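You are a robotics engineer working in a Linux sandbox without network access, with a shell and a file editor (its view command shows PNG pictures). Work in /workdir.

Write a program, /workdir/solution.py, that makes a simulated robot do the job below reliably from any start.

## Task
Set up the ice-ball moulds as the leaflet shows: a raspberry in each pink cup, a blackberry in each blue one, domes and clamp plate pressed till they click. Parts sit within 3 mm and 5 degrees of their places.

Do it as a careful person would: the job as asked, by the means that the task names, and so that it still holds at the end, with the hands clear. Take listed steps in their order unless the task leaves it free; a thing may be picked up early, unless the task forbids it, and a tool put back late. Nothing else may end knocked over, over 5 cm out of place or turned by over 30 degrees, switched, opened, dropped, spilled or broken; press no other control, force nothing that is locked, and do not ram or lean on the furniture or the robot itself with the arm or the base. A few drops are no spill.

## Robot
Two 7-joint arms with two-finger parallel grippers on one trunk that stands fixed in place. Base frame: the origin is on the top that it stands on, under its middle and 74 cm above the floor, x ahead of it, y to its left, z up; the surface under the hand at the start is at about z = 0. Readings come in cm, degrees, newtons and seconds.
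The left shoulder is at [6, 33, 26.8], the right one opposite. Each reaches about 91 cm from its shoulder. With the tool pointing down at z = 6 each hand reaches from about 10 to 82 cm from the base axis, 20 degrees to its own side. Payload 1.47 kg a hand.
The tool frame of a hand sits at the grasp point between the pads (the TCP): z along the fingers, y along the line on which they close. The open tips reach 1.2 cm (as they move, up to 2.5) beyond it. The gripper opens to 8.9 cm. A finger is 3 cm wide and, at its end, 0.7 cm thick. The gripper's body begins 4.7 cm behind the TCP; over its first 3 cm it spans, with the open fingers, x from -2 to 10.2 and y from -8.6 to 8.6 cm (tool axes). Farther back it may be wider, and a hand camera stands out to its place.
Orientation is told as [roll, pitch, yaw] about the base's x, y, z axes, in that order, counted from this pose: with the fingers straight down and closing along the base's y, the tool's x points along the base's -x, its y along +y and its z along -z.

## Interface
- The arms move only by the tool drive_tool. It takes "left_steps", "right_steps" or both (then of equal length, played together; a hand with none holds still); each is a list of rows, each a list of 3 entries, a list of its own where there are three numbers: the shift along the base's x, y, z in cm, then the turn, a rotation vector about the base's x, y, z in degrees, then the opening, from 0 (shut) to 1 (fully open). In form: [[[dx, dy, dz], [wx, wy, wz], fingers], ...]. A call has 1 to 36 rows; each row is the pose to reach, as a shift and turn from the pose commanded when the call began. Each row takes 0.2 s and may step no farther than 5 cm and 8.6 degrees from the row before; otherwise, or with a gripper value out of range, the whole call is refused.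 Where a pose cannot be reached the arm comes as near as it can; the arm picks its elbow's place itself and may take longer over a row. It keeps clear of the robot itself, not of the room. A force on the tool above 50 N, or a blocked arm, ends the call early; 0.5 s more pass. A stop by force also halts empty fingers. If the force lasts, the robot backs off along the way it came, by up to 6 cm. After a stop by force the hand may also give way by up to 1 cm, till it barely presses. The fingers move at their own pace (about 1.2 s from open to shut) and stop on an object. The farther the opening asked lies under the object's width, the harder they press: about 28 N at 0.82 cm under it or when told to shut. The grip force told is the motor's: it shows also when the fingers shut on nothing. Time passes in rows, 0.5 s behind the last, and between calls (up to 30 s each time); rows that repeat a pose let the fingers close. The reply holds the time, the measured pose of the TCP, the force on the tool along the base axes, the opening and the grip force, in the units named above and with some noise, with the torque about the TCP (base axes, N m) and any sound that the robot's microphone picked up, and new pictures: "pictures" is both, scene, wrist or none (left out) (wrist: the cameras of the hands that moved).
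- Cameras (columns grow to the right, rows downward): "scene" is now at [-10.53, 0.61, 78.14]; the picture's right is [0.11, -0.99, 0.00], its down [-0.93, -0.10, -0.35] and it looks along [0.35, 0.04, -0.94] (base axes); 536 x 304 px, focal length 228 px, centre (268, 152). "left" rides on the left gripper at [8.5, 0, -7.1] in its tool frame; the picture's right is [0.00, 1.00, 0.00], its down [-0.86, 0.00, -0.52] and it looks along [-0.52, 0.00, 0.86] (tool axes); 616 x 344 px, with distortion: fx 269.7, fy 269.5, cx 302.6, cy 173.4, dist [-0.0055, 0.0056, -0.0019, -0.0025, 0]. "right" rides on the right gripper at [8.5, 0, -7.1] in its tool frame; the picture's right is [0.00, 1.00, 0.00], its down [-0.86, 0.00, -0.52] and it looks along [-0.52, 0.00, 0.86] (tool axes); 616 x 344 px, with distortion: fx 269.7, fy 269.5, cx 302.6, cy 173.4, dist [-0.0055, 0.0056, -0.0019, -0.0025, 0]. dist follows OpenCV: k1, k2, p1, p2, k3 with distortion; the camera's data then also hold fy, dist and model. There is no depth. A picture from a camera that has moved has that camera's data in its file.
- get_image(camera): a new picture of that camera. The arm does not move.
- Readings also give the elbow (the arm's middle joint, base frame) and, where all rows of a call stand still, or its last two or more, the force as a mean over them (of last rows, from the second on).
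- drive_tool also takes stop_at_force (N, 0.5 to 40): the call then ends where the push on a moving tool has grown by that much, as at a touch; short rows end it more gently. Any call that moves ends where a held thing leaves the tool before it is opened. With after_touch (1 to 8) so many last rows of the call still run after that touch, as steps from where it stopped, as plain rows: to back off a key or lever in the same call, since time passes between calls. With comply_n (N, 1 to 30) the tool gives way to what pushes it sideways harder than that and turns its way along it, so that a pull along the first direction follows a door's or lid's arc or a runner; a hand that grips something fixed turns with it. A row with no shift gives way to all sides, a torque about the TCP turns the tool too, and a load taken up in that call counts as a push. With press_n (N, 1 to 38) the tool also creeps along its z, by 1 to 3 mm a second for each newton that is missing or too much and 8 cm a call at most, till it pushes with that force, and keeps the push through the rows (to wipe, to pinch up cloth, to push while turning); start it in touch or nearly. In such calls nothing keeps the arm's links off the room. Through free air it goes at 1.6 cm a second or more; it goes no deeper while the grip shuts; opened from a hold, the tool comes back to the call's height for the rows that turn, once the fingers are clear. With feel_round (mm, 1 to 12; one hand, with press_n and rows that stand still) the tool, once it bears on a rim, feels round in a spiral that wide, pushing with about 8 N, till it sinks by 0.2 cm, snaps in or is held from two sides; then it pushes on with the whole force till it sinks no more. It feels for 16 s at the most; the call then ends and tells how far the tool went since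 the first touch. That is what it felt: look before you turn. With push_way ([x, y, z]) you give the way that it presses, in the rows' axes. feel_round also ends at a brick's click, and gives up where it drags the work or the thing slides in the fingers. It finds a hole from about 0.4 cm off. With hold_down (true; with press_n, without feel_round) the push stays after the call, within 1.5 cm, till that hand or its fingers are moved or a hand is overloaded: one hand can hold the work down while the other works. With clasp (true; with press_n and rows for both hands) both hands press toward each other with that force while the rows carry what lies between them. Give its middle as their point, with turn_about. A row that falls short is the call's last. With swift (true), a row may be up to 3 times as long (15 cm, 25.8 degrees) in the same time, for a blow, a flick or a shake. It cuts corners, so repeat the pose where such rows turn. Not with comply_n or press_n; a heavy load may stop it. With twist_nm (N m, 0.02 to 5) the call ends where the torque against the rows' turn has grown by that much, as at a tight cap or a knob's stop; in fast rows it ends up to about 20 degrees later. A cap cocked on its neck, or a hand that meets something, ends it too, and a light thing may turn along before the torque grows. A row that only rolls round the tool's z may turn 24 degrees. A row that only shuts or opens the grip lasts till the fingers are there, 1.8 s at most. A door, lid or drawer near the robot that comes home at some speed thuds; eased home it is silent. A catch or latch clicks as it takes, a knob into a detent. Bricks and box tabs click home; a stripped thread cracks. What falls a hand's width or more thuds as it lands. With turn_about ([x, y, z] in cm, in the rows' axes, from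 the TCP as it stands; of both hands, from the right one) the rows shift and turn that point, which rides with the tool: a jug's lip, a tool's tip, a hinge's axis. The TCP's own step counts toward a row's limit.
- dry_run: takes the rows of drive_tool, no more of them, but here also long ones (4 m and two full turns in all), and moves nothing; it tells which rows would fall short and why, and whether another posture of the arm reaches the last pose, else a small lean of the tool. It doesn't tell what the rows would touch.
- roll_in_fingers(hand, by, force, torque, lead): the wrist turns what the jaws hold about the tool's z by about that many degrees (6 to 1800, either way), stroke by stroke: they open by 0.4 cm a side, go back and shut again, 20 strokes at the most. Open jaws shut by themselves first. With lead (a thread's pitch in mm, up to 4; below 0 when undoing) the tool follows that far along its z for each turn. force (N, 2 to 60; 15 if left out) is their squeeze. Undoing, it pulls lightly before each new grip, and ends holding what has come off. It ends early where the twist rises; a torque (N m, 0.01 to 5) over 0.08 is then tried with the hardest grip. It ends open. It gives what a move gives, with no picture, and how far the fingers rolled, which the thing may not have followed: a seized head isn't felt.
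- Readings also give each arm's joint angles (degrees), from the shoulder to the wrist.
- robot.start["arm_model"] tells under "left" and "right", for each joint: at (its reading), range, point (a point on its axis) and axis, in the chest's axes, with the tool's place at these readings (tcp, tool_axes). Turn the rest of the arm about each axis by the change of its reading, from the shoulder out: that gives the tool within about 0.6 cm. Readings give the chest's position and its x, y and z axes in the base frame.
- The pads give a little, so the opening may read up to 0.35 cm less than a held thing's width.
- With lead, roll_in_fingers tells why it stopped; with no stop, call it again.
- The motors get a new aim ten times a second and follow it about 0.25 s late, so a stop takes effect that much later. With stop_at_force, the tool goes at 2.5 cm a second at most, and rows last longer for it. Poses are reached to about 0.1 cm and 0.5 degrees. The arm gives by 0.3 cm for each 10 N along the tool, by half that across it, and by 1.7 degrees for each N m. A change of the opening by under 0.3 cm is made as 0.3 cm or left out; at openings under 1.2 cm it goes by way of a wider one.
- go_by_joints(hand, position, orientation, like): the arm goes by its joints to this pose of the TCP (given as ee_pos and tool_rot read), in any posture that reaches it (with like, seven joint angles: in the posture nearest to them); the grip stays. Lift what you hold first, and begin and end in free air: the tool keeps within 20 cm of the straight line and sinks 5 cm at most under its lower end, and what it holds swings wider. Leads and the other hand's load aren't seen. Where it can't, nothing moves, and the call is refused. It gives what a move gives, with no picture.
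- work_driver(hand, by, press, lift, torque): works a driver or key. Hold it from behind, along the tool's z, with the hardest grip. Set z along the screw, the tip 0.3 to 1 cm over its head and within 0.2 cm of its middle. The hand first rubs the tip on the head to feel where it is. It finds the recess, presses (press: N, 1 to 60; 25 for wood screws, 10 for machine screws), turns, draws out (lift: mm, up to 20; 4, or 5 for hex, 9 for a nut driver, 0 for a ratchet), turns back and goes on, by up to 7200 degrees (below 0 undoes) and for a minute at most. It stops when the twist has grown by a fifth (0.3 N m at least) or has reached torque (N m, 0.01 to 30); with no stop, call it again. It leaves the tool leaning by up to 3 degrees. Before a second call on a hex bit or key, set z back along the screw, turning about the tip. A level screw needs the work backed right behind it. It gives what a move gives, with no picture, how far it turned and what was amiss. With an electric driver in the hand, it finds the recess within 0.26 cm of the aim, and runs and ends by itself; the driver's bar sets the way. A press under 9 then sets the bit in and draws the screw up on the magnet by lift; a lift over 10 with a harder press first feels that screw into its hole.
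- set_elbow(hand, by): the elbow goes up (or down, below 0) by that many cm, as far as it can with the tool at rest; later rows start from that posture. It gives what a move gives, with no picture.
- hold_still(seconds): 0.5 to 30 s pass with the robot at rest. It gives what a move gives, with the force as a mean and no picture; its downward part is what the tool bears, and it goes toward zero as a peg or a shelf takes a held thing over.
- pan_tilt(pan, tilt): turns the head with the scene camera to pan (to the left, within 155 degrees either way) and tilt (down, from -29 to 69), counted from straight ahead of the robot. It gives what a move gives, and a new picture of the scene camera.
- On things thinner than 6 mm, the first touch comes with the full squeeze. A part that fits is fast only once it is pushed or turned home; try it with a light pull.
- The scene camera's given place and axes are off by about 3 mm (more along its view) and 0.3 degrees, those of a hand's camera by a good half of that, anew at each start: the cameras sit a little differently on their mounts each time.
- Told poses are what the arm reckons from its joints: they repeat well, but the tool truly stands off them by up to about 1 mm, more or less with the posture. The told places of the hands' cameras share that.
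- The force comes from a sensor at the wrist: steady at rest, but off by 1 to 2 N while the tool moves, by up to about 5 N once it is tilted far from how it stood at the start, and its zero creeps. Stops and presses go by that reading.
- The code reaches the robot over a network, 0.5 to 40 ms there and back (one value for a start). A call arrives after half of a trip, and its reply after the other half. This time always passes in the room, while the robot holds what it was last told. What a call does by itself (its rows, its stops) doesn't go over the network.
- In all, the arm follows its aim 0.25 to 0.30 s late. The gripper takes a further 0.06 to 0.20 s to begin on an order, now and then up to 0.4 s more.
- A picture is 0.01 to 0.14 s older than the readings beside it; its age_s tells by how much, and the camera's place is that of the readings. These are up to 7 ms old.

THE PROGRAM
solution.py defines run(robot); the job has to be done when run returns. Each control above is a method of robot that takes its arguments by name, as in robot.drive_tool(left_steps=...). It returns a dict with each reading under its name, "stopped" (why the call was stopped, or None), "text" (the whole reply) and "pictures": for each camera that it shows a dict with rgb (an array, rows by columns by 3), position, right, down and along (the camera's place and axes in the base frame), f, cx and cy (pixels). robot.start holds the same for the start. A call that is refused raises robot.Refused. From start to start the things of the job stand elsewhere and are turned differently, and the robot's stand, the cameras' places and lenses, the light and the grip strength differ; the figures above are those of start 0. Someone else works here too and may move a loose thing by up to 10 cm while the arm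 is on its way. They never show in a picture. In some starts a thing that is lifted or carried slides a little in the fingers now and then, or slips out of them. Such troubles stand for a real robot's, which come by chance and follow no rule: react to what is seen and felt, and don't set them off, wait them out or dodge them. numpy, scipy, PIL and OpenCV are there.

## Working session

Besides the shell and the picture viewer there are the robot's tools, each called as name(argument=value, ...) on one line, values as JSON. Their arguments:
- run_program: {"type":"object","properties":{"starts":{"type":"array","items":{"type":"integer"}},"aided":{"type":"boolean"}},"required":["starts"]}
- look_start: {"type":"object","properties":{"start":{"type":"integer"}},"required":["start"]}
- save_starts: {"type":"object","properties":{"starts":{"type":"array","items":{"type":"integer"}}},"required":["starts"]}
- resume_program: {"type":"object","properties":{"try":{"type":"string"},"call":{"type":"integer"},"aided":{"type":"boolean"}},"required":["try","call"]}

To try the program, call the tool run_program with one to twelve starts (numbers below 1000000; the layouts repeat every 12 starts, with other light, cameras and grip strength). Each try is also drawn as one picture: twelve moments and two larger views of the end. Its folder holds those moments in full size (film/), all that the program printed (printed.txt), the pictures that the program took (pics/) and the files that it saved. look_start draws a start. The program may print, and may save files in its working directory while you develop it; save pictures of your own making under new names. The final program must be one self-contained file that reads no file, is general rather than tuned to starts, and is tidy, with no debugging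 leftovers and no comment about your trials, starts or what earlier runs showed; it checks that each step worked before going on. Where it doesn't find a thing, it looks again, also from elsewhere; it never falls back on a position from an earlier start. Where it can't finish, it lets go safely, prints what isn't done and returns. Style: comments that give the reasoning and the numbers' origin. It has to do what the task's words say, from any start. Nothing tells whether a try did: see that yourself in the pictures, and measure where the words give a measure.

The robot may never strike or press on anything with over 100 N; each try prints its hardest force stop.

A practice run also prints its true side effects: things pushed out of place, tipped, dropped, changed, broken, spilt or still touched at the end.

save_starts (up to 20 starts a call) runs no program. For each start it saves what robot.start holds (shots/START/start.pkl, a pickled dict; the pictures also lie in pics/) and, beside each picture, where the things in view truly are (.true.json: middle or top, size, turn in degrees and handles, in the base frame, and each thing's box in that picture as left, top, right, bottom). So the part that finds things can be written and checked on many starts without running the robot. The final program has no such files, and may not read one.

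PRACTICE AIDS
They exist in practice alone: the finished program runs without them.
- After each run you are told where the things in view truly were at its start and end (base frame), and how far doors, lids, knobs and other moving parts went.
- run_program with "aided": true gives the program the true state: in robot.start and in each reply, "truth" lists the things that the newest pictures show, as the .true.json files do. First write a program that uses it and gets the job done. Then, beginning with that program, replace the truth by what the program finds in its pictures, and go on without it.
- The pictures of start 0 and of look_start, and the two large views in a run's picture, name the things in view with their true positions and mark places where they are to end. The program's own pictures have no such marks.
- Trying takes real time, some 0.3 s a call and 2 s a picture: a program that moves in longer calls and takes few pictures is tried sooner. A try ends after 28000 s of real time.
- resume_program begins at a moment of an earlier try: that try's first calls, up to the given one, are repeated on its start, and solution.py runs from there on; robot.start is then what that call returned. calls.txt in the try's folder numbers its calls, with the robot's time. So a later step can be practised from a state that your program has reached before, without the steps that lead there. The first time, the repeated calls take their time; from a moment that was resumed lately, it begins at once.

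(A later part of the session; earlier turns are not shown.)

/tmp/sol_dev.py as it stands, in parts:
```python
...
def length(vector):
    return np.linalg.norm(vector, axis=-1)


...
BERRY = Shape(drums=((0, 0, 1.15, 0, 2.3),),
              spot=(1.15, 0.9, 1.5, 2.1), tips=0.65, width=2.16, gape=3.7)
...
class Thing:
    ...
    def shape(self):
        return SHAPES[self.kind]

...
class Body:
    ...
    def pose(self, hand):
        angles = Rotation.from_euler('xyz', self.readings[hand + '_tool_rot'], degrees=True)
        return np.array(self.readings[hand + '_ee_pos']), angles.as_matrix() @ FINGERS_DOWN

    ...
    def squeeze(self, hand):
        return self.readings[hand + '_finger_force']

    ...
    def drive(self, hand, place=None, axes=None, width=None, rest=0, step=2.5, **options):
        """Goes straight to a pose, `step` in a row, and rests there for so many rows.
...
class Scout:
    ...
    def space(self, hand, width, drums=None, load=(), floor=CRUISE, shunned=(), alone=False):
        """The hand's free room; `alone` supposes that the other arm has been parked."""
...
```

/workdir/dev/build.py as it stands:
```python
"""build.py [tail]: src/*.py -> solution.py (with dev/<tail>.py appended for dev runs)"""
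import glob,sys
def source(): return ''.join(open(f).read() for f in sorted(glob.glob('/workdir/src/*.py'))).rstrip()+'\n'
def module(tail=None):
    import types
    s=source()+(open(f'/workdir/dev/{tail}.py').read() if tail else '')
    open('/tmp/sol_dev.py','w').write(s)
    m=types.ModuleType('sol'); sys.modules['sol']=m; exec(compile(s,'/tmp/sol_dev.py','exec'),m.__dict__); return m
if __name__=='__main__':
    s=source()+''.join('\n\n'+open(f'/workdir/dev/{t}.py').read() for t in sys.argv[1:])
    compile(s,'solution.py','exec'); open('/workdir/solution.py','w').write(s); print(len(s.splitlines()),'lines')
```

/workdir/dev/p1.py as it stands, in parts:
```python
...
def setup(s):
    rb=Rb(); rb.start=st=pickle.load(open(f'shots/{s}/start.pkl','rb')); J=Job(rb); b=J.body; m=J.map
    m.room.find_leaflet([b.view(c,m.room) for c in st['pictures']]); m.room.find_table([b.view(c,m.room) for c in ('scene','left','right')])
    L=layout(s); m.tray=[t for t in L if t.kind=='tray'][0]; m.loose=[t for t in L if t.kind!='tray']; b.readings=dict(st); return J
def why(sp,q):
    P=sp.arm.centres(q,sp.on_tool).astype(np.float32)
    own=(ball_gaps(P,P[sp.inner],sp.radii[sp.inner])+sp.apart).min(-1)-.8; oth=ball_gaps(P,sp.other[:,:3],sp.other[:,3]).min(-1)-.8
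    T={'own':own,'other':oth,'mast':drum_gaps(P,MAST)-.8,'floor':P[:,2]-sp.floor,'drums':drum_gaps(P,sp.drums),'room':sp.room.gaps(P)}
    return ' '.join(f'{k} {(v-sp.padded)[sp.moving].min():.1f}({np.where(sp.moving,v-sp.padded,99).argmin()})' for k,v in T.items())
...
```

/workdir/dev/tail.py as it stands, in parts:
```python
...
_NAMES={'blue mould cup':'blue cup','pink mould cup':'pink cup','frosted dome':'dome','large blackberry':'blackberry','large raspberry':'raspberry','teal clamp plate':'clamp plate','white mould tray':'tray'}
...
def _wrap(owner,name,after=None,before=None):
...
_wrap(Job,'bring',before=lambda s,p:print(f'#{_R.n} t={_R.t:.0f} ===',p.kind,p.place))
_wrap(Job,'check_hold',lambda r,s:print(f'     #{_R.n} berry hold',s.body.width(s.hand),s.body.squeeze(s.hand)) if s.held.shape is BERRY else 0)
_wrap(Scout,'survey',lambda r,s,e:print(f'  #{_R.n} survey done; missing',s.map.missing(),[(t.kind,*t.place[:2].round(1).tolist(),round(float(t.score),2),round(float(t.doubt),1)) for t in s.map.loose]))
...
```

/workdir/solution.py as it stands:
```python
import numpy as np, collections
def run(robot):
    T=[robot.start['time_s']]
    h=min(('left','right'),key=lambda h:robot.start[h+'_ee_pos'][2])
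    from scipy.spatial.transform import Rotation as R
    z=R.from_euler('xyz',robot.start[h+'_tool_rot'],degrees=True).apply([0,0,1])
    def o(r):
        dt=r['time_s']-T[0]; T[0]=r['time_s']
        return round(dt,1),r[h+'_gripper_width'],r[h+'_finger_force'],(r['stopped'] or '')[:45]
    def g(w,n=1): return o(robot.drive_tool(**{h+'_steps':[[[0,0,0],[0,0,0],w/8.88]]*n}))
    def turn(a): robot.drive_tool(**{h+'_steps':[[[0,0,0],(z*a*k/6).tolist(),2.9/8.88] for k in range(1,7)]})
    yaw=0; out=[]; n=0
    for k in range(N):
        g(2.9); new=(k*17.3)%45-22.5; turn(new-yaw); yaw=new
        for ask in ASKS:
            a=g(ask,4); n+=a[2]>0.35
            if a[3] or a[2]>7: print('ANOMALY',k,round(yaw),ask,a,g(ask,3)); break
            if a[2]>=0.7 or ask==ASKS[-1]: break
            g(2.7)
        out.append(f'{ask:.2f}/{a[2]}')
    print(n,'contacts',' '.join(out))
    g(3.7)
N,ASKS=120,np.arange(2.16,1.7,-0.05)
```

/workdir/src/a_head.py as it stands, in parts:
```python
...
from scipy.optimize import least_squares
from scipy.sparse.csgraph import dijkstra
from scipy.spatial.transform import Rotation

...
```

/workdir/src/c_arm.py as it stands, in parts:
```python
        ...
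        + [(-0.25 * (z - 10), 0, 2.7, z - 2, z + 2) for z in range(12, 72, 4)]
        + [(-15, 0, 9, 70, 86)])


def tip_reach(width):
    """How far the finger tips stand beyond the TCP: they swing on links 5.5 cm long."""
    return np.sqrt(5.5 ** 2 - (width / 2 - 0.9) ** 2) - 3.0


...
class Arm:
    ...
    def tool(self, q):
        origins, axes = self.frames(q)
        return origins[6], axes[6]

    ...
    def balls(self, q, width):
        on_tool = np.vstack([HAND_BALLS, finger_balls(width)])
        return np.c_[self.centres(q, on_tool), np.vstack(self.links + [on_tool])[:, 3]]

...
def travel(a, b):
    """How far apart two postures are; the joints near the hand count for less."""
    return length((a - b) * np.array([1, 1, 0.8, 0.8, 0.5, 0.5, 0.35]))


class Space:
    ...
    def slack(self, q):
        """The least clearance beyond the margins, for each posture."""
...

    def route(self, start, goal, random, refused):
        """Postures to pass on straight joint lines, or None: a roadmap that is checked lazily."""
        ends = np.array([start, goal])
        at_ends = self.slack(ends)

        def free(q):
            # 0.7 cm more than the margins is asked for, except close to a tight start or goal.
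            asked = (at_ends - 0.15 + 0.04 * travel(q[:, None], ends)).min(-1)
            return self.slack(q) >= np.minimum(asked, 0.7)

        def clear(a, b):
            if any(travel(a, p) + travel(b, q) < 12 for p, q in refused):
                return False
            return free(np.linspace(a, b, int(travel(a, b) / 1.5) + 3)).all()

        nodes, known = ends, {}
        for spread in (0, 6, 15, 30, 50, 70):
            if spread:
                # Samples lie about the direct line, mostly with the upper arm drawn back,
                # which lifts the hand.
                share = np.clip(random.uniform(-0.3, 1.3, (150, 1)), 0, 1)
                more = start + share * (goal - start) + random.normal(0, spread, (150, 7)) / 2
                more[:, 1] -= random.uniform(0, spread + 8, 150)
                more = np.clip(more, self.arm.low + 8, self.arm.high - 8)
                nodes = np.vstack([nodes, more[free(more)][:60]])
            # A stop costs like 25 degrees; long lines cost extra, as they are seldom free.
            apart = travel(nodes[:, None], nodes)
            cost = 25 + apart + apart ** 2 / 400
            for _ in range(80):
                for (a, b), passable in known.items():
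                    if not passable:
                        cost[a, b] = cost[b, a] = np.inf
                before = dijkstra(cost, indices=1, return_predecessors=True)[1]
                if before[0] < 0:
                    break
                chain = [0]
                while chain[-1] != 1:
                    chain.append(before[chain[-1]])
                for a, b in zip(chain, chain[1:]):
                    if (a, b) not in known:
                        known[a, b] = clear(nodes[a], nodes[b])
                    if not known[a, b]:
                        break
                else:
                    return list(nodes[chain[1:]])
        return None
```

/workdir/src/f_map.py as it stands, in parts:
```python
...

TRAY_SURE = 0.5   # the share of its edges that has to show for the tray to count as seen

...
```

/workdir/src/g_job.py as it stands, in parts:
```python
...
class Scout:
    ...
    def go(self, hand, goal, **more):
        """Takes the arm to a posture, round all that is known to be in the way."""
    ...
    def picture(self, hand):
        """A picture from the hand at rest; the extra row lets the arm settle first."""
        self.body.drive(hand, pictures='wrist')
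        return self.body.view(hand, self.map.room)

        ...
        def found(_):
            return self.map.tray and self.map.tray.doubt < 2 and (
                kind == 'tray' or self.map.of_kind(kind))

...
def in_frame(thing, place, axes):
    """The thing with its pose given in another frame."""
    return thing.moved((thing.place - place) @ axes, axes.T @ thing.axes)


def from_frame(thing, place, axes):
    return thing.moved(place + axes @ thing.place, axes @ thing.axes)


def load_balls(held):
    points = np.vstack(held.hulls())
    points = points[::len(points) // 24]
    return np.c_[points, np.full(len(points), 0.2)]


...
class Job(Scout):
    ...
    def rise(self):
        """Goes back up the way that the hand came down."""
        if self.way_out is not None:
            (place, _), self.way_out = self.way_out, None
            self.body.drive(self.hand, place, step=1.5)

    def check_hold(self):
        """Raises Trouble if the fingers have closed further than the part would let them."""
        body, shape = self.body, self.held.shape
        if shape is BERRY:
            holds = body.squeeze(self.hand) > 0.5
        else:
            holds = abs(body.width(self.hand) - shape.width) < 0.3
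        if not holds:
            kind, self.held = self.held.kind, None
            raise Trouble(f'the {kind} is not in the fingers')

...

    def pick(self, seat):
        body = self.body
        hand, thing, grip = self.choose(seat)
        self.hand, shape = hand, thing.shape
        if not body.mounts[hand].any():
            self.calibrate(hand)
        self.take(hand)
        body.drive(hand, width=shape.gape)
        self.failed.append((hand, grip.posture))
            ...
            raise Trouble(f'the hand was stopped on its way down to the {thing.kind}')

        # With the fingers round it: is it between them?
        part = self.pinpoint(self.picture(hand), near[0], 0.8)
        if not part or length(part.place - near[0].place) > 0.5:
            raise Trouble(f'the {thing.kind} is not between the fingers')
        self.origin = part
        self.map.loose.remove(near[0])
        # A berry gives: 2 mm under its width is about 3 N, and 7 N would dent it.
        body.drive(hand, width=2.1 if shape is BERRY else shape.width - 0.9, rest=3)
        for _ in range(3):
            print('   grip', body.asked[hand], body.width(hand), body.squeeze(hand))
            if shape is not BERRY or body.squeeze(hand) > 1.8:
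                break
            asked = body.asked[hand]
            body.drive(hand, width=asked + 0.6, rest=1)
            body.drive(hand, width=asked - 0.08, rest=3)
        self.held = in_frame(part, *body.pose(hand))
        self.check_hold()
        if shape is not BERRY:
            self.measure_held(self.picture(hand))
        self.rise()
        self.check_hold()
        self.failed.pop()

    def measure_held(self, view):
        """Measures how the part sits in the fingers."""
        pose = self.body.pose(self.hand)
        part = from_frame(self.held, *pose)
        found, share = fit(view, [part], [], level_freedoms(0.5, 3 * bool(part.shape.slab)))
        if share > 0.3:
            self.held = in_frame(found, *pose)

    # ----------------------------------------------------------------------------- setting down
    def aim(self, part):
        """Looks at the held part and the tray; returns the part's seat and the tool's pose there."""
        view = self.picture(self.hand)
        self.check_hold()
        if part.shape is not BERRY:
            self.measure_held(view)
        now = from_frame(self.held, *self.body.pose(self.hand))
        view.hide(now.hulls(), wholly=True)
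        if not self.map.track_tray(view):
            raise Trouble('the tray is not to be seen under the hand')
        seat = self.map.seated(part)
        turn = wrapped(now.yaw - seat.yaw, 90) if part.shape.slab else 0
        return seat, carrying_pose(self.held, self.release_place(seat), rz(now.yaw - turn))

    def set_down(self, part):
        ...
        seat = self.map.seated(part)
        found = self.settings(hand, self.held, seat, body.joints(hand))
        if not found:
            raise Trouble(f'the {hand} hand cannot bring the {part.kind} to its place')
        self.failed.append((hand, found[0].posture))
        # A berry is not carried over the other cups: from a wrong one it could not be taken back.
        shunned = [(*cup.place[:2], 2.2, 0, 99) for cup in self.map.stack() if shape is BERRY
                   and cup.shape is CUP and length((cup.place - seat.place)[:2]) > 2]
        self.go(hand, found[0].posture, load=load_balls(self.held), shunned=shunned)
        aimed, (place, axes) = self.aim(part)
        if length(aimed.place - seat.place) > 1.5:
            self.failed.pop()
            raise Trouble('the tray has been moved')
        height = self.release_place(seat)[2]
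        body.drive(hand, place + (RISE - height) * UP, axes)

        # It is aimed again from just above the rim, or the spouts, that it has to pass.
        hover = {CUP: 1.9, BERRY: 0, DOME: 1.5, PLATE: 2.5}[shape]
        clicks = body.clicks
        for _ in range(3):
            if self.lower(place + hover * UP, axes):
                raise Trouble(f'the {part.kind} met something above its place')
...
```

```bash
cd /workdir; python3 - <<'E'
import re
p='src/c_arm.py'; s=open(p).read()
old=s[s.index("        nodes, known = ends, {}\n"):s.index("            # A stop costs like 25 degrees")]
new='''        nodes, known = ends, {}
        for spread in (0, 6, 15, 30, 50, 70):
            if spread:
                # Samples lie about the direct line, mostly with the upper arm drawn back,
                # which lifts the hand.
                share = np.clip(random.uniform(-0.3, 1.3, (150, 1)), 0, 1)
                more = start + share * (goal - start) + random.normal(0, spread, (150, 7)) / 2
                more[:, 1] -= random.uniform(0, spread + 8, 150)
                if spread == 30:   # tucked in, the arm can swing past anything
                    more[:20, 1:6] = TUCKED
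                more = np.clip(more, self.arm.low + 8, self.arm.high - 8)
                nodes = np.vstack([nodes, more[free(more)][:60]])
'''
s=s.replace(old,new)
s=s.replace('''def tip_reach(width):''','''# Joints 2 to 6 with the arm drawn in to within 26 cm of its column.
TUCKED = (-50, 0, 115, 0, 120)


def tip_reach(width):''').replace("        + [(-15, 0, 9, 70, 86)])\n\n\n# Joints","        + [(-15, 0, 9, 70, 86)])\n\n# Joints")
open(p,'w').write(s)
E
cat > /tmp/t.py <<'E'
exec(open('dev/p1.py').read().split("if __name__=='__main__':\n  for s in range(12)")[0])
J=setup(5); arm=J.body.arms['left']
q=np.array([0,*TUCKED,0.]); R=[]
for q7 in (0,90,180):
    q[6]=q7; B=arm.balls(q,8.88); R.append((length(B[:,:2]-arm.shoulder[:2])+B[:,3]).max().round())
print(R,why(J.space('left',8.88,floor=12),q),arm.tool(q))
E
python3 /tmp/t.py; (python3 dev/fake.py 1 3 5 9 0 2 > /tmp/f1.txt 2>&1 &  python3 dev/fake.py 6 8 11 4 7 10 > /tmp/f2.txt 2>&1; wait); cat /tmp/f1.txt /tmp/f2.txt
```

```text
[np.float64(26.0), np.float64(25.0), np.float64(25.0)] own 6.5(38) other 41.3(7) mast 16.2(7) floor 19.2(6) drums 15.6(6) room 14.0(48) (array([20.1136158 , 33.        , 45.89557842]), array([[-9.96194698e-01,  1.21998665e-16, -8.71557427e-02],
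       [ 1.22464680e-16,  1.00000000e+00,  0.00000000e+00],
       [ 8.71557427e-02, -1.06735001e-17, -9.96194698e-01]]))
start 1 missing ['blackberry']
Traceback (most recent call last):
  File "/workdir/dev/fake.py", line 16, in <module>
    for h in HANDS: J.park(h)
                    ~~~~~~^^^
  File "/tmp/sol_dev.py", line 1157, in park
    self.go(hand, self.park_posture(hand), floor=CRUISE + 4)
    ~~~~~~~^^^^^^^^^^^^^^^^^^^^^^^^^^^^^^^^^^^^^^^^^^^^^^^^^
  File "/tmp/sol_dev.py", line 1141, in go
    raise Trouble(f'no free way was found for the {hand} arm')
sol.Trouble: no free way was found for the left arm
start 6 missing []
Traceback (most recent call last):
  File "/workdir/dev/fake.py", line 16, in <module>
    for h in HANDS: J.park(h)
                    ~~~~~~^^^
  File "/tmp/sol_dev.py", line 1157, in park
    self.go(hand, self.park_posture(hand), floor=CRUISE + 4)
    ~~~~~~~^^^^^^^^^^^^^^^^^^^^^^^^^^^^^^^^^^^^^^^^^^^^^^^^^
  File "/tmp/sol_dev.py", line 1141, in go
    raise Trouble(f'no free way was found for the {hand} arm')
sol.Trouble: no free way was found for the right arm
```

```bash
cd /workdir; cat > /tmp/t.py <<'E'
exec(open('dev/p1.py').read().split("if __name__=='__main__':\n  for s in range(12)")[0])
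J=setup(1); arm=J.body.arms['left']; sp=J.space('left',8.88,floor=12); r=J.map.room
print((arm.shoulder-r.table[0])@r.table[1],(arm.shoulder-r.leaflet[0])@r.leaflet[1])
for q1 in range(30,-130,-15):
    print(q1,why(sp,np.array([q1,*TUCKED,-70.])))
E
python3 /tmp/t.py
```

```text
[-114.36050917  -31.17920371   26.8       ] [-49.62191615  -5.15320655  26.8       ]
30 own 10.6(34) other 34.0(38) mast 17.9(6) floor 19.2(6) drums 14.9(6) room 18.2(24)
15 own 10.6(34) other 38.7(38) mast 17.3(7) floor 19.2(6) drums 15.2(6) room 15.8(58)
0 own 10.6(34) other 38.3(7) mast 16.2(7) floor 19.2(6) drums 15.6(6) room 11.7(58)
-15 own 10.6(34) other 37.1(8) mast 14.8(8) floor 19.2(6) drums 16.0(6) room 8.8(58)
-30 own 10.6(34) other 35.3(8) mast 13.1(14) floor 19.2(6) drums 16.3(6) room 7.2(58)
-45 own 10.6(34) other 31.0(14) mast 9.4(14) floor 19.2(6) drums 16.7(6) room 7.0(58)
-60 own 10.6(34) other 27.6(14) mast 7.6(14) floor 19.2(6) drums 16.9(6) room 7.8(38)
-75 own 10.6(34) other 25.6(14) mast 7.4(15) floor 19.2(6) drums 17.0(6) room 7.5(38)
-90 own 10.6(34) other 25.4(14) mast 6.6(15) floor 19.2(6) drums 17.1(6) room 8.5(38)
-105 own 10.6(34) other 24.3(15) mast 8.5(15) floor 19.2(6) drums 17.0(6) room 10.8(38)
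-120 own 10.6(34) other 25.1(15) mast 12.5(15) floor 19.2(6) drums 16.9(6) room 14.3(38)
```

```bash
cd /workdir; python3 - <<'E'
p='src/c_arm.py'; s=open(p).read()
old=s[s.index("    def route(self"):]
new='''    def route(self, start, goal, random, refused):
        """Postures to pass on straight joint lines, or None.

        A tree of free lines grows from either end until the two meet; then corners are cut.
        """
        ends = np.array([start, goal])
        at_ends = self.slack(ends)

        def advance(a, b):
            """How far the line from a to b is free, as a share of it."""
            if any(travel(a, p) + travel(b, q) < 12 or travel(a, q) + travel(b, p) < 12
                   for p, q in refused):
                return 0
            line = np.linspace(a, b, int(travel(a, b) / 1.5) + 3)
            # 0.7 cm more than the margins is asked for, except close to a tight start or goal.
            asked = (at_ends - 0.15 + 0.04 * travel(line[:, None], ends)).min(-1)
            free = self.slack(line) >= np.minimum(asked, 0.7)
            return 1 if free.all() else 0.7 * free.argmin() / len(line)

        def grow(tree, aim):
            """Adds the branch that gets as far as it can toward the aim; returns if it got there."""
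            branch = min(tree, key=lambda branch: travel(branch[-1], aim))
            share = advance(branch[-1], aim)
            if share == 1 or share * travel(branch[-1], aim) > 5:
                tree.append(branch + [branch[-1] + share * (aim - branch[-1])])
            return share == 1

        if advance(start, goal) == 1:
            return [goal]
        trees = [[start]], [[goal]]
        for count in range(500):
            # Aims lie ever wider about the direct line, with the upper arm drawn back, which
            # lifts the hand.  Some are tucked in: so the arm can swing past anything.
            spread = min(3 + count / 4, 45)
            aim = start + np.clip(random.uniform(-0.3, 1.3), 0, 1) * (goal - start)
            aim += random.normal(0, spread, 7)
            aim[1] -= random.uniform(0, 2 * spread)
            if count > 40 and random.random() < 0.3:
                aim[1:6] = TUCKED
            aim = np.clip(aim, self.arm.low + 8, self.arm.high - 8)
            one, other = trees[::1 if count % 2 else -1]
            size = len(one)
            grow(one, aim)
            if len(one) > size and grow(other, one[-1][-1]):
                ahead, path = trees[0][-1] + trees[1][-1][-2::-1], [start]
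                while len(ahead) > 1:
                    ahead = ahead[next(k for k in range(len(ahead) - 1, 0, -1)
                                       if k == 1 or advance(ahead[0], ahead[k]) == 1):]
                    path.append(ahead[0])
                return path[1:]
        return None


'''
s=s.replace(old,new); open(p,'w').write(s)
p='src/a_head.py'; s=open(p).read(); s=s.replace("from scipy.sparse.csgraph import dijkstra\n",""); open(p,'w').write(s)
E
(python3 dev/fake.py 1 3 5 9 0 2 > /tmp/f1.txt 2>&1 &  python3 dev/fake.py 6 8 11 4 7 10 > /tmp/f2.txt 2>&1; wait); cat /tmp/f1.txt /tmp/f2.txt
```

```text
start 1 missing ['blackberry']
  park [np.float64(-115.0), np.float64(-65.0)] [4] lookouts [51, 94] 2.8
   pink  r t0 c0.6/1.4 n1/1 1s | blue  r t15 c2.4/0.9 n1/1 1s | pink  r t15 c9.3/0.8 n1/2 1s | blue  r t15 c4.3/0.9 n3/3 2s | raspb r t0 c0.2/1.1 n1/1 1s | black r t15 c2.5/0.8 n1/2 1s | raspb r t15 c2.2/0.3 n1/2 1s | dome r t0 c0.1/0.8 n1/1 0s | dome r t0 c0.2/0.4 n1/1 0s | dome r t0 c0.2/0.2 n1/1 0s | dome r t0 c1.3/0.2 n1/1 1s | clamp r t0 c0.3/0.3 n1/1 0s
start 3 missing []
  park [np.float64(-110.0), np.float64(-65.0)] [4] lookouts [58, 94] 2.5
   pink  l t0 c0.8/0.2 n4/1 1s | blue  l t0 c0.4/1.6 n1/1 1s | pink  l t15 c2.3/1.1 n1/2 1s | blue  r t0 c9.0/2.0 n4/2 2s | raspb r t0 c1.7/0.3 n1/2 1s | black r t15 c2.4/0.3 n1/1 2s | raspb r t0 c0.2/2.1 n1/1 1s | black r t15 c2.1/0.7 n1/3 1s | dome r t0 c0.1/0.1 n1/1 0s | dome r t0 c0.2/0.3 n1/1 0s | dome r t0 c0.3/1.9 n1/1 1s | dome l t0 c0.8/0.1 n5/1 1s | clamp r t0 c0.3/0.5 n4/1 1s
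start 5 missing []
  park [np.float64(-110.0), np.float64(-65.0)] [4] lookouts [53, 94] 2.6
   pink  l t0 c1.9/0.3 n3/2 2s | blue  l t0 c0.2/1.9 n1/1 1s | pink  l t45 c4.4/4.7 n2/1 1s | blue  l t0 c0.9/0.4 n1/1 0s | raspb l t15 c4.0/0.4 n1/2 2s | black r t0 c0.7/0.4 n4/1 2s | raspb r t0 c0.3/3.3 n1/1 1s | black r t15 c2.3/1.1 n1/2 1s | dome r t0 c0.1/0.2 n1/1 0s | dome r t0 c0.2/0.4 n1/1 0s | dome r t15 c1.4/1.6 n1/1 2s | dome r t15 c2.4/0.8 n1/1 1s | clamp r t0 c0.4/1.1 n1/1 1s
start 9 missing []
  park [np.float64(-105.0), np.float64(-65.0)] [5] lookouts [53, 82] 2.7
   pink  r t15 c2.4/0.3 n2/2 2s | blue  r t15 c3.6/0.7 n4/6 7s | pink  r t15 c2.2/3.2 n1/1 1s | blue  r t55 c7.9/4.9 n3/4 3s | raspb r t15 c4.4/0.3 n3/5 3s | black r t0 c1.7/0.2 n3/2 1s | raspb r t15 c3.3/0.8 n2/2 1s | black r t15 c2.7/2.0 n1/4 2s | dome r t0 c0.3/0.4 n1/1 0s | dome r t0 c0.3/0.2 n1/1 0s | dome r t15 c1.4/0.6 n1/1 1s | dome l t45 c4.8/0.4 n4/1 2s | clamp r t0 c0.3/1.0 n4/1 2s
start 0 missing []
  park [np.float64(-65.0), np.float64(-65.0)] [2] lookouts [93, 61] 2.2
   pink  r t15 c2.3/0.9 n2/1 2s | blue  r t15 c1.5/0.3 n1/1 1s | pink  r t15 c2.4/1.2 n2/1 1s | blue  l t0 c7.5/2.7 n2/2 1s | raspb l t15 c4.0/0.4 n1/1 2s | black l t15 c2.3/1.0 n1/1 2s | raspb l t15 c2.6/3.5 n1/2 1s | black l t15 c1.8/0.7 n1/2 1s | dome l t0 c0.0/0.2 n1/1 0s | dome l t15 c1.6/0.7 n1/1 2s | dome r t0 c0.4/0.3 n2/1 1s | dome l t15 c4.7/0.2 n4/3 2s | clamp l t0 c0.5/1.7 n1/1 1s
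start 2 missing []
  park [np.float64(-65.0), np.float64(-65.0)] [2] lookouts [98, 78] 2.2
   pink  r t0 c0.7/0.8 n2/1 1s | blue  r t0 c0.3/0.2 n1/1 0s | pink  r t15 c2.3/0.9 n1/2 1s | blue  r t30 c3.7/4.5 n2/2 1s | raspb r t15 c3.3/1.4 n1/2 2s | black l t0 c1.0/0.6 n2/1 2s | raspb l t15 c1.7/2.8 n1/1 1s | black l t0 c0.8/0.5 n1/2 1s | dome l t0 c0.1/0.1 n1/1 0s | dome l t0 c0.1/0.4 n1/1 0s | dome r t0 c0.4/0.2 n2/1 1s | dome l t0 c0.6/0.3 n3/1 1s | clamp r t0 c1.4/0.4 n2/1 2s
start 6 missing []
  park [np.float64(-65.0), np.float64(-110.0)] [4] lookouts [97, 44] 2.7
   pink  l t0 c0.3/0.1 n1/1 0s | blue  l t0 c0.1/1.6 n1/1 1s | pink  l t15 c3.8/1.8 n1/2 1s | blue  l t15 c1.8/0.7 n1/1 1s | raspb l t0 c1.6/0.3 n1/1 1s | black l t0 c0.2/1.0 n1/1 1s | raspb l t0 c0.6/1.5 n1/2 1s | black l t0 c0.3/0.3 n1/3 0s | dome l t0 c0.2/0.2 n1/1 0s | dome l t0 c0.2/0.7 n1/1 1s | dome r t0 c1.7/0.4 n5/2 3s | dome r t15 c5.3/0.7 n1/2 1s | clamp l t0 c0.7/0.3 n4/1 1s
start 8 missing []
  park [np.float64(-65.0), np.float64(-110.0)] [4] lookouts [101, 38] 2.7
   pink  l t0 c0.4/0.3 n1/1 0s | blue  l t0 c0.1/1.1 n1/1 1s | pink  l t15 c2.2/2.5 n1/2 1s | blue  l t0 c0.4/0.5 n1/1 0s | raspb l t0 c1.4/0.2 n1/1 1s | black l t0 c0.2/0.6 n1/1 0s | raspb l t0 c0.3/1.4 n1/3 1s | black l t0 c0.3/0.2 n1/2 0s | dome l t0 c0.1/0.1 n1/1 0s | dome l t0 c1.0/0.4 n1/1 1s | dome l t15 c3.4/0.8 n1/1 2s | dome l t15 c3.5/0.4 n1/1 1s | clamp l t0 c0.8/0.3 n1/1 0s
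start 11 missing []
  park [np.float64(-65.0), np.float64(-110.0)] [4] lookouts [97, 47] 2.5
   pink  l t0 c0.2/1.4 n1/1 1s | blue  l t0 c0.3/0.2 n1/1 0s | pink  l t0 c0.8/0.3 n1/1 0s | blue  l t0 c0.2/0.9 n1/1 0s | raspb l t0 c1.6/1.1 n1/2 2s | black l t0 c0.3/0.3 n1/2 0s | raspb l t0 c0.5/0.2 n1/1 0s | black l t0 c0.1/0.4 n1/1 0s | dome l t0 c0.2/0.8 n1/1 0s | dome l t0 c0.2/0.1 n1/1 0s | dome l t15 c2.4/0.2 n1/1 1s | dome l t15 c3.9/0.5 n1/1 1s | clamp l t0 c1.3/0.3 n3/2 1s
start 4 missing []
  park [np.float64(-65.0), np.float64(-65.0)] [2] lookouts [103, 61] 2.2
   pink  l t15 c1.4/3.8 n1/1 2s | blue  l t15 c2.0/0.8 n1/1 1s | pink  l t0 c0.3/0.3 n1/1 0s | blue  l t0 c7.3/1.6 n1/2 1s | raspb l t15 c3.0/3.5 n1/1 2s | black l t0 c0.9/1.5 n1/3 2s | raspb l t15 c2.3/0.3 n1/2 1s | black l t15 c1.6/0.4 n1/1 1s | dome l t0 c0.2/3.8 n1/1 4s | dome l t0 c0.3/1.1 n1/1 2s | dome l t0 c0.3/0.3 n1/1 0s | dome l t15 c2.7/0.3 n1/1 1s | clamp l t0 c0.4/1.4 n1/1 1s
start 7 missing ['dome']
  park [np.float64(-65.0), np.float64(-65.0)] [2] lookouts [76, 90] 2.2
   pink  l t0 c0.6/1.5 n1/1 1s | blue  l t0 c0.3/0.3 n2/2 1s | pink  l t15 c7.4/0.7 n1/2 2s | blue  r t15 c3.4/0.5 n3/2 1s | raspb r t0 c1.5/0.3 n1/1 1s | black r t0 c0.3/2.2 n1/3 2s | raspb r t0 c0.5/0.5 n1/2 1s | black r t0 c0.3/0.2 n1/1 0s | dome r t0 c0.3/0.4 n1/1 0s | dome l t0 c0.6/0.2 n3/1 2s | dome l t0 c0.2/0.1 n1/1 0s | clamp r t15 c1.7/0.8 n3/1 1s
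start 10 missing []
  park [np.float64(-65.0), np.float64(-65.0)] [2] lookouts [82, 93] 2.3
   pink  r t0 c0.5/0.7 n1/1 2s | blue  l t0 c0.4/0.3 n2/1 1s | pink  l t0 c1.0/0.4 n1/1 1s | blue  r t15 c2.4/0.4 n2/2 1s | raspb r t0 c1.6/0.8 n1/1 1s | black r t0 c0.3/3.0 n1/2 2s | raspb r t15 c2.1/0.6 n1/2 1s | black r t0 c0.3/0.3 n1/1 0s | dome r t0 c0.2/0.5 n1/1 0s | dome l t0 c1.6/0.2 n2/2 3s | dome l t15 c1.5/0.3 n1/1 1s | dome l t15 c2.4/0.4 n1/2 1s | clamp r t0 c0.8/0.7 n2/1 1s
```

```bash
cd /workdir; python3 - <<'E'
p='src/g_job.py'; s=open(p).read()
old=s[s.index("        # A berry gives: 2 mm under"):s.index("        self.rise()\n        self.check_hold()\n        self.failed.pop()")]
new='''        self.close_on(shape)
        self.held = in_frame(part, *body.pose(hand))
        self.held.place[1] = 0   # the fingers centre it
        self.check_hold()
        self.measure_held(self.picture(hand))
'''
s=s.replace(old,new)
s=s.replace('''    def pick(self, seat):''','''    def close_on(self, shape):
        """Grips firmly, or a berry just enough: it weighs 0.05 N, and 7 N would dent it."""
        body, hand = self.body, self.hand
        if shape is not BERRY:
            body.drive(hand, width=shape.width - 0.9, rest=3)
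            return
        # A berry is 2.0 to 2.2 across and gives 1 N for each half millimetre.  The fingers make
        # so small a step only by way of a wider opening.
        for width in np.arange(2.21, 1.8, -0.05):
            body.drive(hand, width=2.7, rest=1)
            body.drive(hand, width=width, rest=3)
            if body.squeeze(hand) > 0.65 and self.mean_squeeze() > 0.65:
                return

    def mean_squeeze(self):
        """The grip force, with its 0.3 N of noise averaged down where it is faint."""
        readings = [self.body.squeeze(self.hand)]
        while len(readings) < 4 and readings[0] < 1.1:
            self.body.drive(self.hand)
            readings.append(self.body.squeeze(self.hand))
        return np.mean(readings)

    def pick(self, seat):''')
s=s.replace("holds = body.squeeze(self.hand) > 0.5","holds = self.mean_squeeze() > 0.35")
s=s.replace("""        if share > 0.3:
            self.held = in_frame(found, *pose)
""","""""")
s=s.replace("""        if part.shape is not BERRY:
            self.measure_held(view)
""","""        self.measure_held(view)
""")
s=s.replace("""        self.go(hand, found[0].posture, load=load_balls(self.held), shunned=shunned)
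""","""        try:
            self.go(hand, found[0].posture, load=load_balls(self.held), shunned=shunned)
        except Trouble:
            self.check_hold()
            self.go(hand, found[0].posture, load=load_balls(self.held))
""")
open(p,'w').write(s)
p='src/f_map.py'; s=open(p).read()
s=s.replace("TRAY_SURE = 0.5 ","TRAY_SURE = 0.4 ")
open(p,'w').write(s)
p='dev/tail.py'; s=open(p).read()
s=s.replace("_wrap(Job,'check_hold'","""def _inhand(r,s,v):
    c=[x for x in _R.truth if _NAMES.get(x['name'])==s.held.kind]; P,A=s.body.pose(s.hand); now=from_frame(s.held,P,A)
    if not c: return
    x=min(c,key=lambda x:length(np.array(x['centre'])-now.place)); mid=now.place+now.axes[:,2]*x['size'][2]/2
    print(f'     #{_R.n} inhand true-believed (tool)',np.round((x['centre']-mid)@A,2),'tilt',x.get('tilt',0))
_wrap(Job,'measure_held',_inhand)
_wrap(Job,'close_on',lambda r,s,sh:print(f'     #{_R.n} closed ask {s.body.asked[s.hand]:.2f}',s.body.width(s.hand),s.body.squeeze(s.hand)))
if 0:_wrap(Job,'check_hold'""")
open(p,'w').write(s)
E
python3 dev/build.py tail
```

```text
1745 lines
```

run_program(starts=[0,1,3,5,6,7,8,9,10,11], aided=true)

```text
start 0: the program ran to its end; ended at 679 s after 429 calls; force stops 0; side effects: im cover is still touched; picture: runs/021_start0/film.png
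truly, at the start (base frame, cm): white mould tray middle [19.7, 9.5, 3.5], turned -84.0 degrees; pink mould cup middle [1.9, 20.1, 1.8], turned -62.0 degrees; pink mould cup middle [20.9, 28.3, 1.8], turned 10.0 degrees; large raspberry middle [24.2, 45.3, 1.6], turned -18.0 degrees; large blackberry middle [29.0, 47.2, 1.6], turned 32.0 degrees; blue mould cup middle [36.2, 32.5, 1.8], turned -79.0 degrees; large blackberry middle [27.1, 52.0, 1.6], turned 82.0 degrees; frosted dome middle [15.3, -6.0, 2.3], turned -106.0 degrees; frosted dome middle [0.9, -9.8, 2.3], turned -123.0 degrees; frosted dome middle [27.1, -12.2, 2.3], turned 45.0 degrees; frosted dome middle [40.0, -11.6, 2.3], turned -178.0 degrees; teal clamp plate middle [32.7, -28.3, 1.7], turned -114.0 degrees; leaflet middle [54.6, 17.9, 13.3], turned -92.0 degrees; square berry dish middle [25.6, 48.7, 0.5], turned -68.0 degrees
truly, at the end (base frame, cm): white mould tray middle [19.6, 9.6, 3.5], turned -84.0 degrees; pink mould cup middle [14.8, 13.5, 2.2], turned -26.0 degrees; large raspberry middle [24.2, 5.8, 2.3], turned -161.0 degrees; pink mould cup middle [24.2, 5.7, 2.2], turned -14.0 degrees; large raspberry middle [14.9, 13.6, 2.1], turned -97.0 degrees; blue mould cup middle [15.8, 4.9, 2.2], turned -103.0 degrees; large blackberry middle [15.9, 4.9, 2.3], turned -173.0 degrees; blue mould cup middle [23.4, 14.4, 2.2], turned -72.0 degrees; large blackberry middle [23.5, 14.5, 2.1], turned 64.0 degrees; frosted dome middle [24.2, 5.7, 5.6], turned -85.0 degrees; frosted dome middle [15.8, 4.9, 5.6], turned 152.0 degrees; frosted dome middle [14.8, 13.5, 5.6], turned 71.0 degrees; frosted dome middle [23.4, 14.4, 5.6], turned -127.0 degrees; teal clamp plate middle [19.4, 9.6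, 10.0], turned -96.0 degrees; leaflet middle [54.6, 17.9, 13.3], turned -92.0 degrees
mp plate does not go down into its place
   #395 go_by  [26.87, 13.7, 19.65] F [-0.3, 0.0, 0.7] w 2.75 posture off [ 6.  0. -6.  0.  0. -0. -0.]
     #397 fit clamp plate 0.23 s21 d[-0.   -0.47  0.  ] 
     #397 inhand true-believed (tool) [0.02 0.01 0.8 ] tilt 1
     #397 fit tray 0.69 s13 d[-0.01 -0.05  0.  ] err [-0.24  0.05  0.05] yaw -0.8
   #399 drive  [19.32, 9.67, 12.01] F [-0.5, 0.5, 0.9] w 2.75 stopped=stopped in row 2 (right hand): touch; the 
clamp plate: the clamp plate met something above its place
   #401 go_by  [16.22, 9.67, 13.99] F [-0.2, 0.3, 0.2] w 2.75 posture off [-6. -0.  6.  0. -0. -0.  0.]
     #403 fit clamp plate 0.16 s20 d[-0.34  0.4   0.  ] 
     #403 inhand true-believed (tool) [-0.01 -0.03  0.82] tilt 1
     #403 fit tray 0.71 s13 d[ 0.11 -0.02  0.  ] err [-0.13  0.03  0.05] yaw -0.6
   #405 drive  [19.48, 9.75, 11.97] F [-0.3, 0.4, 1.3] w 2.75 stopped=stopped in row 2 (right hand): touch; the 
clamp plate: the clamp plate met something above its place
  #406 route 3
   #410 REFUSED go_by_joints it found no way there; nothing moved
  #410 route 3
     #414 fit clamp plate 0.22 s21 d[0.24 0.22 0.  ] 
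     #414 inhand true-believed (tool) [ 0.04 -0.01  1.13] tilt 1
     #414 fit tray 0.63 s13 d[-0.13  0.11  0.  ] err [-0.26  0.13  0.05] yaw -0.4
   #416 drive  [19.43, 9.77, 12.26] F [-0.2, 0.2, 2.0] w 2.75 stopped=stopped in row 2 (right hand): touch; the 
clamp plate: the clamp plate met something above its place
   #419 go_by  [19.31, 9.75, 12.52] F [-0.2, 0.5, 0.5] w 2.75 posture off [-4.  0.  4. -0. -1.  0.  1.]
     #420 fit clamp plate 0.18 s21 d[-0.39  0.47  0.  ] 
     #420 inhand true-believed (tool) [0.03 0.05 1.1 ] tilt 0
     #420 fit tray 0.65 s13 d[ 0.03 -0.08  0.  ] err [-0.23  0.06  0.05] yaw 0.2
   #422 drive  [19.42, 9.7, 12.22] F [-0.4, 0.9, 1.9] w 2.75 stopped=stopped in row 2 (right hand): touch; the 
clamp plate: the clamp plate met something above its place
   #425 go_by  [19.38, 9.7, 12.5] F [0.2, 0.3, 0.8] w 2.75 posture off [ 5. -0. -5. -0.  1. -0. -1.]
     #426 fit clamp plate 0.26 s21 d[-0.04 -0.37  0.  ] 
     #426 inhand true-believed (tool) [ 0.01 -0.01  1.07] tilt 0
     #426 fit tray 0.63 s13 d[-0.01 -0.    0.  ] err [-0.24  0.06  0.05] yaw -0.7
   #428 drive  [19.37, 9.68, 12.21] F [0.2, 0.3, 1.9] w 2.75 stopped=stopped in row 2 (right hand): touch; the 
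clamp plate: the clamp plate met something above its place
Stopped: the clamp plate could not be put in its place
END calls 429 t=679 cpu 44

start 1: the program ran to its end; ended at 233 s after 171 calls; force stops 0; side effects: im cup1 is still touched; picture: runs/021_start1/film.png
truly, at the start (base frame, cm): white mould tray middle [34.5, -10.1, 3.5], turned 141.0 degrees; pink mould cup middle [20.8, 6.4, 1.8], turned 28.0 degrees; large raspberry middle [5.4, 16.9, 1.6], turned -68.0 degrees; pink mould cup middle [15.1, -25.6, 1.8], turned 107.0 degrees; large raspberry middle [7.3, 12.0, 1.6], turned -18.0 degrees; blue mould cup middle [-3.4, -18.0, 1.8], turned -45.0 degrees; blue mould cup middle [12.2, -4.8, 1.8], turned 19.0 degrees; large blackberry middle [10.3, 18.8, 1.6], turned 82.0 degrees; frosted dome middle [34.4, -33.3, 2.3], turned 81.0 degrees; frosted dome middle [44.6, -30.2, 2.3], turned -57.0 degrees; frosted dome middle [48.1, -18.4, 2.3], turned -84.0 degrees; frosted dome middle [40.4, -50.3, 2.3], turned -4.0 degrees; teal clamp plate middle [58.2, -43.8, 1.7], turned 14.0 degrees; leaflet middle [50.2, 6.0, 13.3], turned -48.0 degrees
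truly, at the end (base frame, cm): white mould tray middle [34.1, -10.0, 3.5], turned 142.0 degrees; pink mould cup middle [39.5, -9.1, 11.2], turned -40.0 degrees; large raspberry middle [5.4, 16.9, 1.6], turned -68.0 degrees; pink mould cup middle [15.1, -25.6, 1.8], turned 107.0 degrees; blue mould cup middle [-3.4, -18.0, 1.8], turned -45.0 degrees; large blackberry middle [12.2, 14.0, 1.6], turned 32.0 degrees; blue mould cup middle [12.2, -4.8, 1.8], turned 19.0 degrees; large blackberry middle [10.3, 18.8, 1.6], turned 82.0 degrees; frosted dome middle [34.4, -33.3, 2.3], turned 81.0 degrees; frosted dome middle [44.6, -30.2, 2.3], turned -57.0 degrees; frosted dome middle [48.1, -18.4, 2.3], turned -84.0 degrees; frosted dome middle [40.4, -50.3, 2.3], turned -4.0 degrees; teal clamp plate middle [58.2, -43.8, 1.7], turned 14.0 degrees; leaflet middle [50.2, 6.0, 13.3], turned -48.0 degrees; square berry dish middle [8.8, 15.4, 0.5], turned -68.0 degrees
 -0.09] TILT 8
     #144 inhand true-believed (tool) [-0.49 -0.05 -0.09] tilt 8
     #144 fit tray 0.74 s19 d[0.02 0.   0.  ] err [-0.12  0.25  0.05] yaw 0.3
   #146 drive  [39.94, -9.01, 4.61] F [-0.8, 0.0, -0.2] w 5.8 stopped=stopped in row 5 (right hand): touch; the 
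     #148 fit pink cup 0.65 s20 d[ 0.39 -0.19  0.  ] err [-0.04  0.07 -0.04] TILT 9
     #148 inhand true-believed (tool) [-0.5   0.06 -0.04] tilt 9
     #148 fit tray 0.82 s19 d[-0.05 -0.01  0.  ] err [-0.17  0.24  0.05] yaw 0.4
   #150 drive  [39.87, -9.01, 4.49] F [-0.7, 1.0, 0.5] w 5.8 stopped=stopped in row 5 (right hand): touch; the 
     #152 fit pink cup 0.61 s20 d[ 0.4  -0.18  0.  ] err [-0.05  0.08 -0.07] TILT 9
     #152 inhand true-believed (tool) [-0.51  0.07 -0.07] tilt 9
     #152 fit tray 0.75 s19 d[ 0.09 -0.    0.  ] err [-0.18  0.23  0.05] yaw 0.4
   #154 drive  [39.97, -8.99, 4.61] F [-0.8, -0.2, 0.1] w 5.8 stopped=stopped in row 5 (right hand): touch; the 
pink cup: the pink cup does not go down into its place
   #156 go_by  [39.76, -9.05, 12.78] F [0.4, 0.5, -0.6] w 5.8 posture off [-6. -0.  6.  0.  0. -0. -0.]
     #157 fit pink cup 0.41 s20 d[-0.11  0.49  0.  ] err [ 0.38  0.58 -0.11] TILT 9
     #157 inhand true-believed (tool) [-0.5   0.03 -0.11] tilt 9
     #157 fit tray 0.76 s11 d[-0.01 -0.09  0.  ] err [-0.19  0.14  0.05] yaw 0.7
     #160 fit pink cup 0.52 s21 d[ 0.17 -0.11  0.  ] err [ 0.63 -0.02 -0.15] TILT 9
     #160 inhand true-believed (tool) [-0.47  0.03 -0.15] tilt 9
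     #160 fit tray 0.73 s14 d[0.06 0.04 0.  ] err [-0.13  0.18  0.05] yaw 0.4
   #162 drive  [39.88, -9.02, 4.86] F [0.5, -0.1, 0.4] w 5.8 stopped=stopped in row 4 (right hand): touch; the 
     #164 fit pink cup 0.58 s21 d[ 0.15 -0.11  0.  ] err [ 0.64 -0.07 -0.13] TILT 9
     #164 inhand true-believed (tool) [-0.5  -0.03 -0.13] tilt 9
     #164 fit tray 0.65 s14 d[0.01 0.   0.  ] err [-0.12  0.18  0.05] yaw 0.6
   #166 drive  [39.92, -8.99, 4.86] F [0.1, 0.1, 0.6] w 5.8 stopped=stopped in row 4 (right hand): touch; the 
     #168 fit pink cup 0.63 s21 d[ 0.22 -0.11  0.  ] err [ 0.64 -0.04 -0.13] TILT 10
     #168 inhand true-believed (tool) [-0.43  0.01 -0.13] tilt 10
     #168 fit tray 0.71 s14 d[-0.01  0.    0.  ] err [-0.13  0.19  0.05] yaw 0.5
   #170 drive  [39.99, -9.05, 4.82] F [0.1, 0.5, -0.2] w 5.8 stopped=stopped in row 5 (right hand): touch; the 
pink cup: the pink cup does not go down into its place
Stopped: the pink cup could not be put in its place
END calls 171 t=233 cpu 15

start 3: the program ran to its end; ended at 922 s after 613 calls; force stops 0; side effects: im cover is still touched; picture: runs/021_start3/film.png
truly, at the start (base frame, cm): white mould tray middle [35.2, -18.2, 3.5], turned -47.0 degrees; pink mould cup middle [18.0, -10.7, 1.8], turned 40.0 degrees; large raspberry middle [5.8, 13.6, 1.6], turned -12.0 degrees; pink mould cup middle [10.6, -5.1, 1.8], turned -141.0 degrees; large raspberry middle [10.8, 12.5, 1.6], turned 38.0 degrees; blue mould cup middle [15.9, -26.4, 1.8], turned 48.0 degrees; large blackberry middle [11.9, 17.6, 1.6], turned 88.0 degrees; blue mould cup middle [23.3, 3.1, 1.8], turned -129.0 degrees; large blackberry middle [6.9, 18.7, 1.6], turned 138.0 degrees; frosted dome middle [64.4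, -30.9, 2.3], turned 125.0 degrees; frosted dome middle [28.4, -32.3, 2.3], turned -53.0 degrees; frosted dome middle [48.0, -31.6, 2.3], turned 158.0 degrees; frosted dome middle [60.8, -49.3, 2.3], turned -49.0 degrees; teal clamp plate middle [45.5, -62.9, 1.7], turned -90.0 degrees; leaflet middle [60.9, -1.7, 13.3], turned -52.0 degrees
truly, at the end (base frame, cm): white mould tray middle [35.1, -18.0, 3.5], turned -48.0 degrees; pink mould cup middle [41.1, -18.4, 2.2], turned 111.0 degrees; large raspberry middle [41.1, -18.5, 2.3], turned -59.0 degrees; pink mould cup middle [29.1, -17.6, 2.2], turned -127.0 degrees; large raspberry middle [29.0, -17.5, 2.3], turned 84.0 degrees; blue mould cup middle [34.8, -24.1, 2.2], turned -13.0 degrees; large blackberry middle [34.7, -24.1, 2.1], turned 31.0 degrees; blue mould cup middle [35.5, -12.0, 2.2], turned 46.0 degrees; large blackberry middle [35.4, -12.0, 2.1], turned -75.0 degrees; frosted dome middle [29.1, -17.6, 5.6], turned -132.0 degrees; frosted dome middle [34.8, -24.1, 5.6], turned -42.0 degrees; frosted dome middle [41.1, -18.4, 5.6], turned -170.0 degrees; frosted dome middle [35.5, -12.0, 5.6], turned 7.0 degrees; teal clamp plate middle [35.0, -18.2, 11.0], turned -146.0 degrees; leaflet middle [60.9, -1.7, 13.3], turned -52.0 degrees; square berry dish middle [8.9, 15.6, 0.5], turned -12.0 degrees
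.80 s13 d[0. 0. 0.] err [-0.22 -0.15  0.05] yaw -0.5
   #583 drive  [34.83, -18.08, 11.17] F [-0.4, -0.1, 0.7] w 2.76 stopped=stopped in row 3 (right hand): touch; the 
     #585 fit clamp plate 0.32 s20 d[-0.13 -0.37  0.  ] err [-0.13 -0.36  0.09] yaw 2.7
     #585 inhand true-believed (tool) [-0.01  0.01  0.09] tilt 0
     #585 fit tray 0.82 s13 d[0.01 0.03 0.  ] err [-0.21 -0.12  0.05] yaw -0.5
   #587 drive  [34.87, -18.15, 11.17] F [-0.7, -0.1, 0.5] w 2.76 stopped=stopped in row 3 (right hand): touch; the 
clamp plate: the clamp plate does not go down into its place
  #588 route 3
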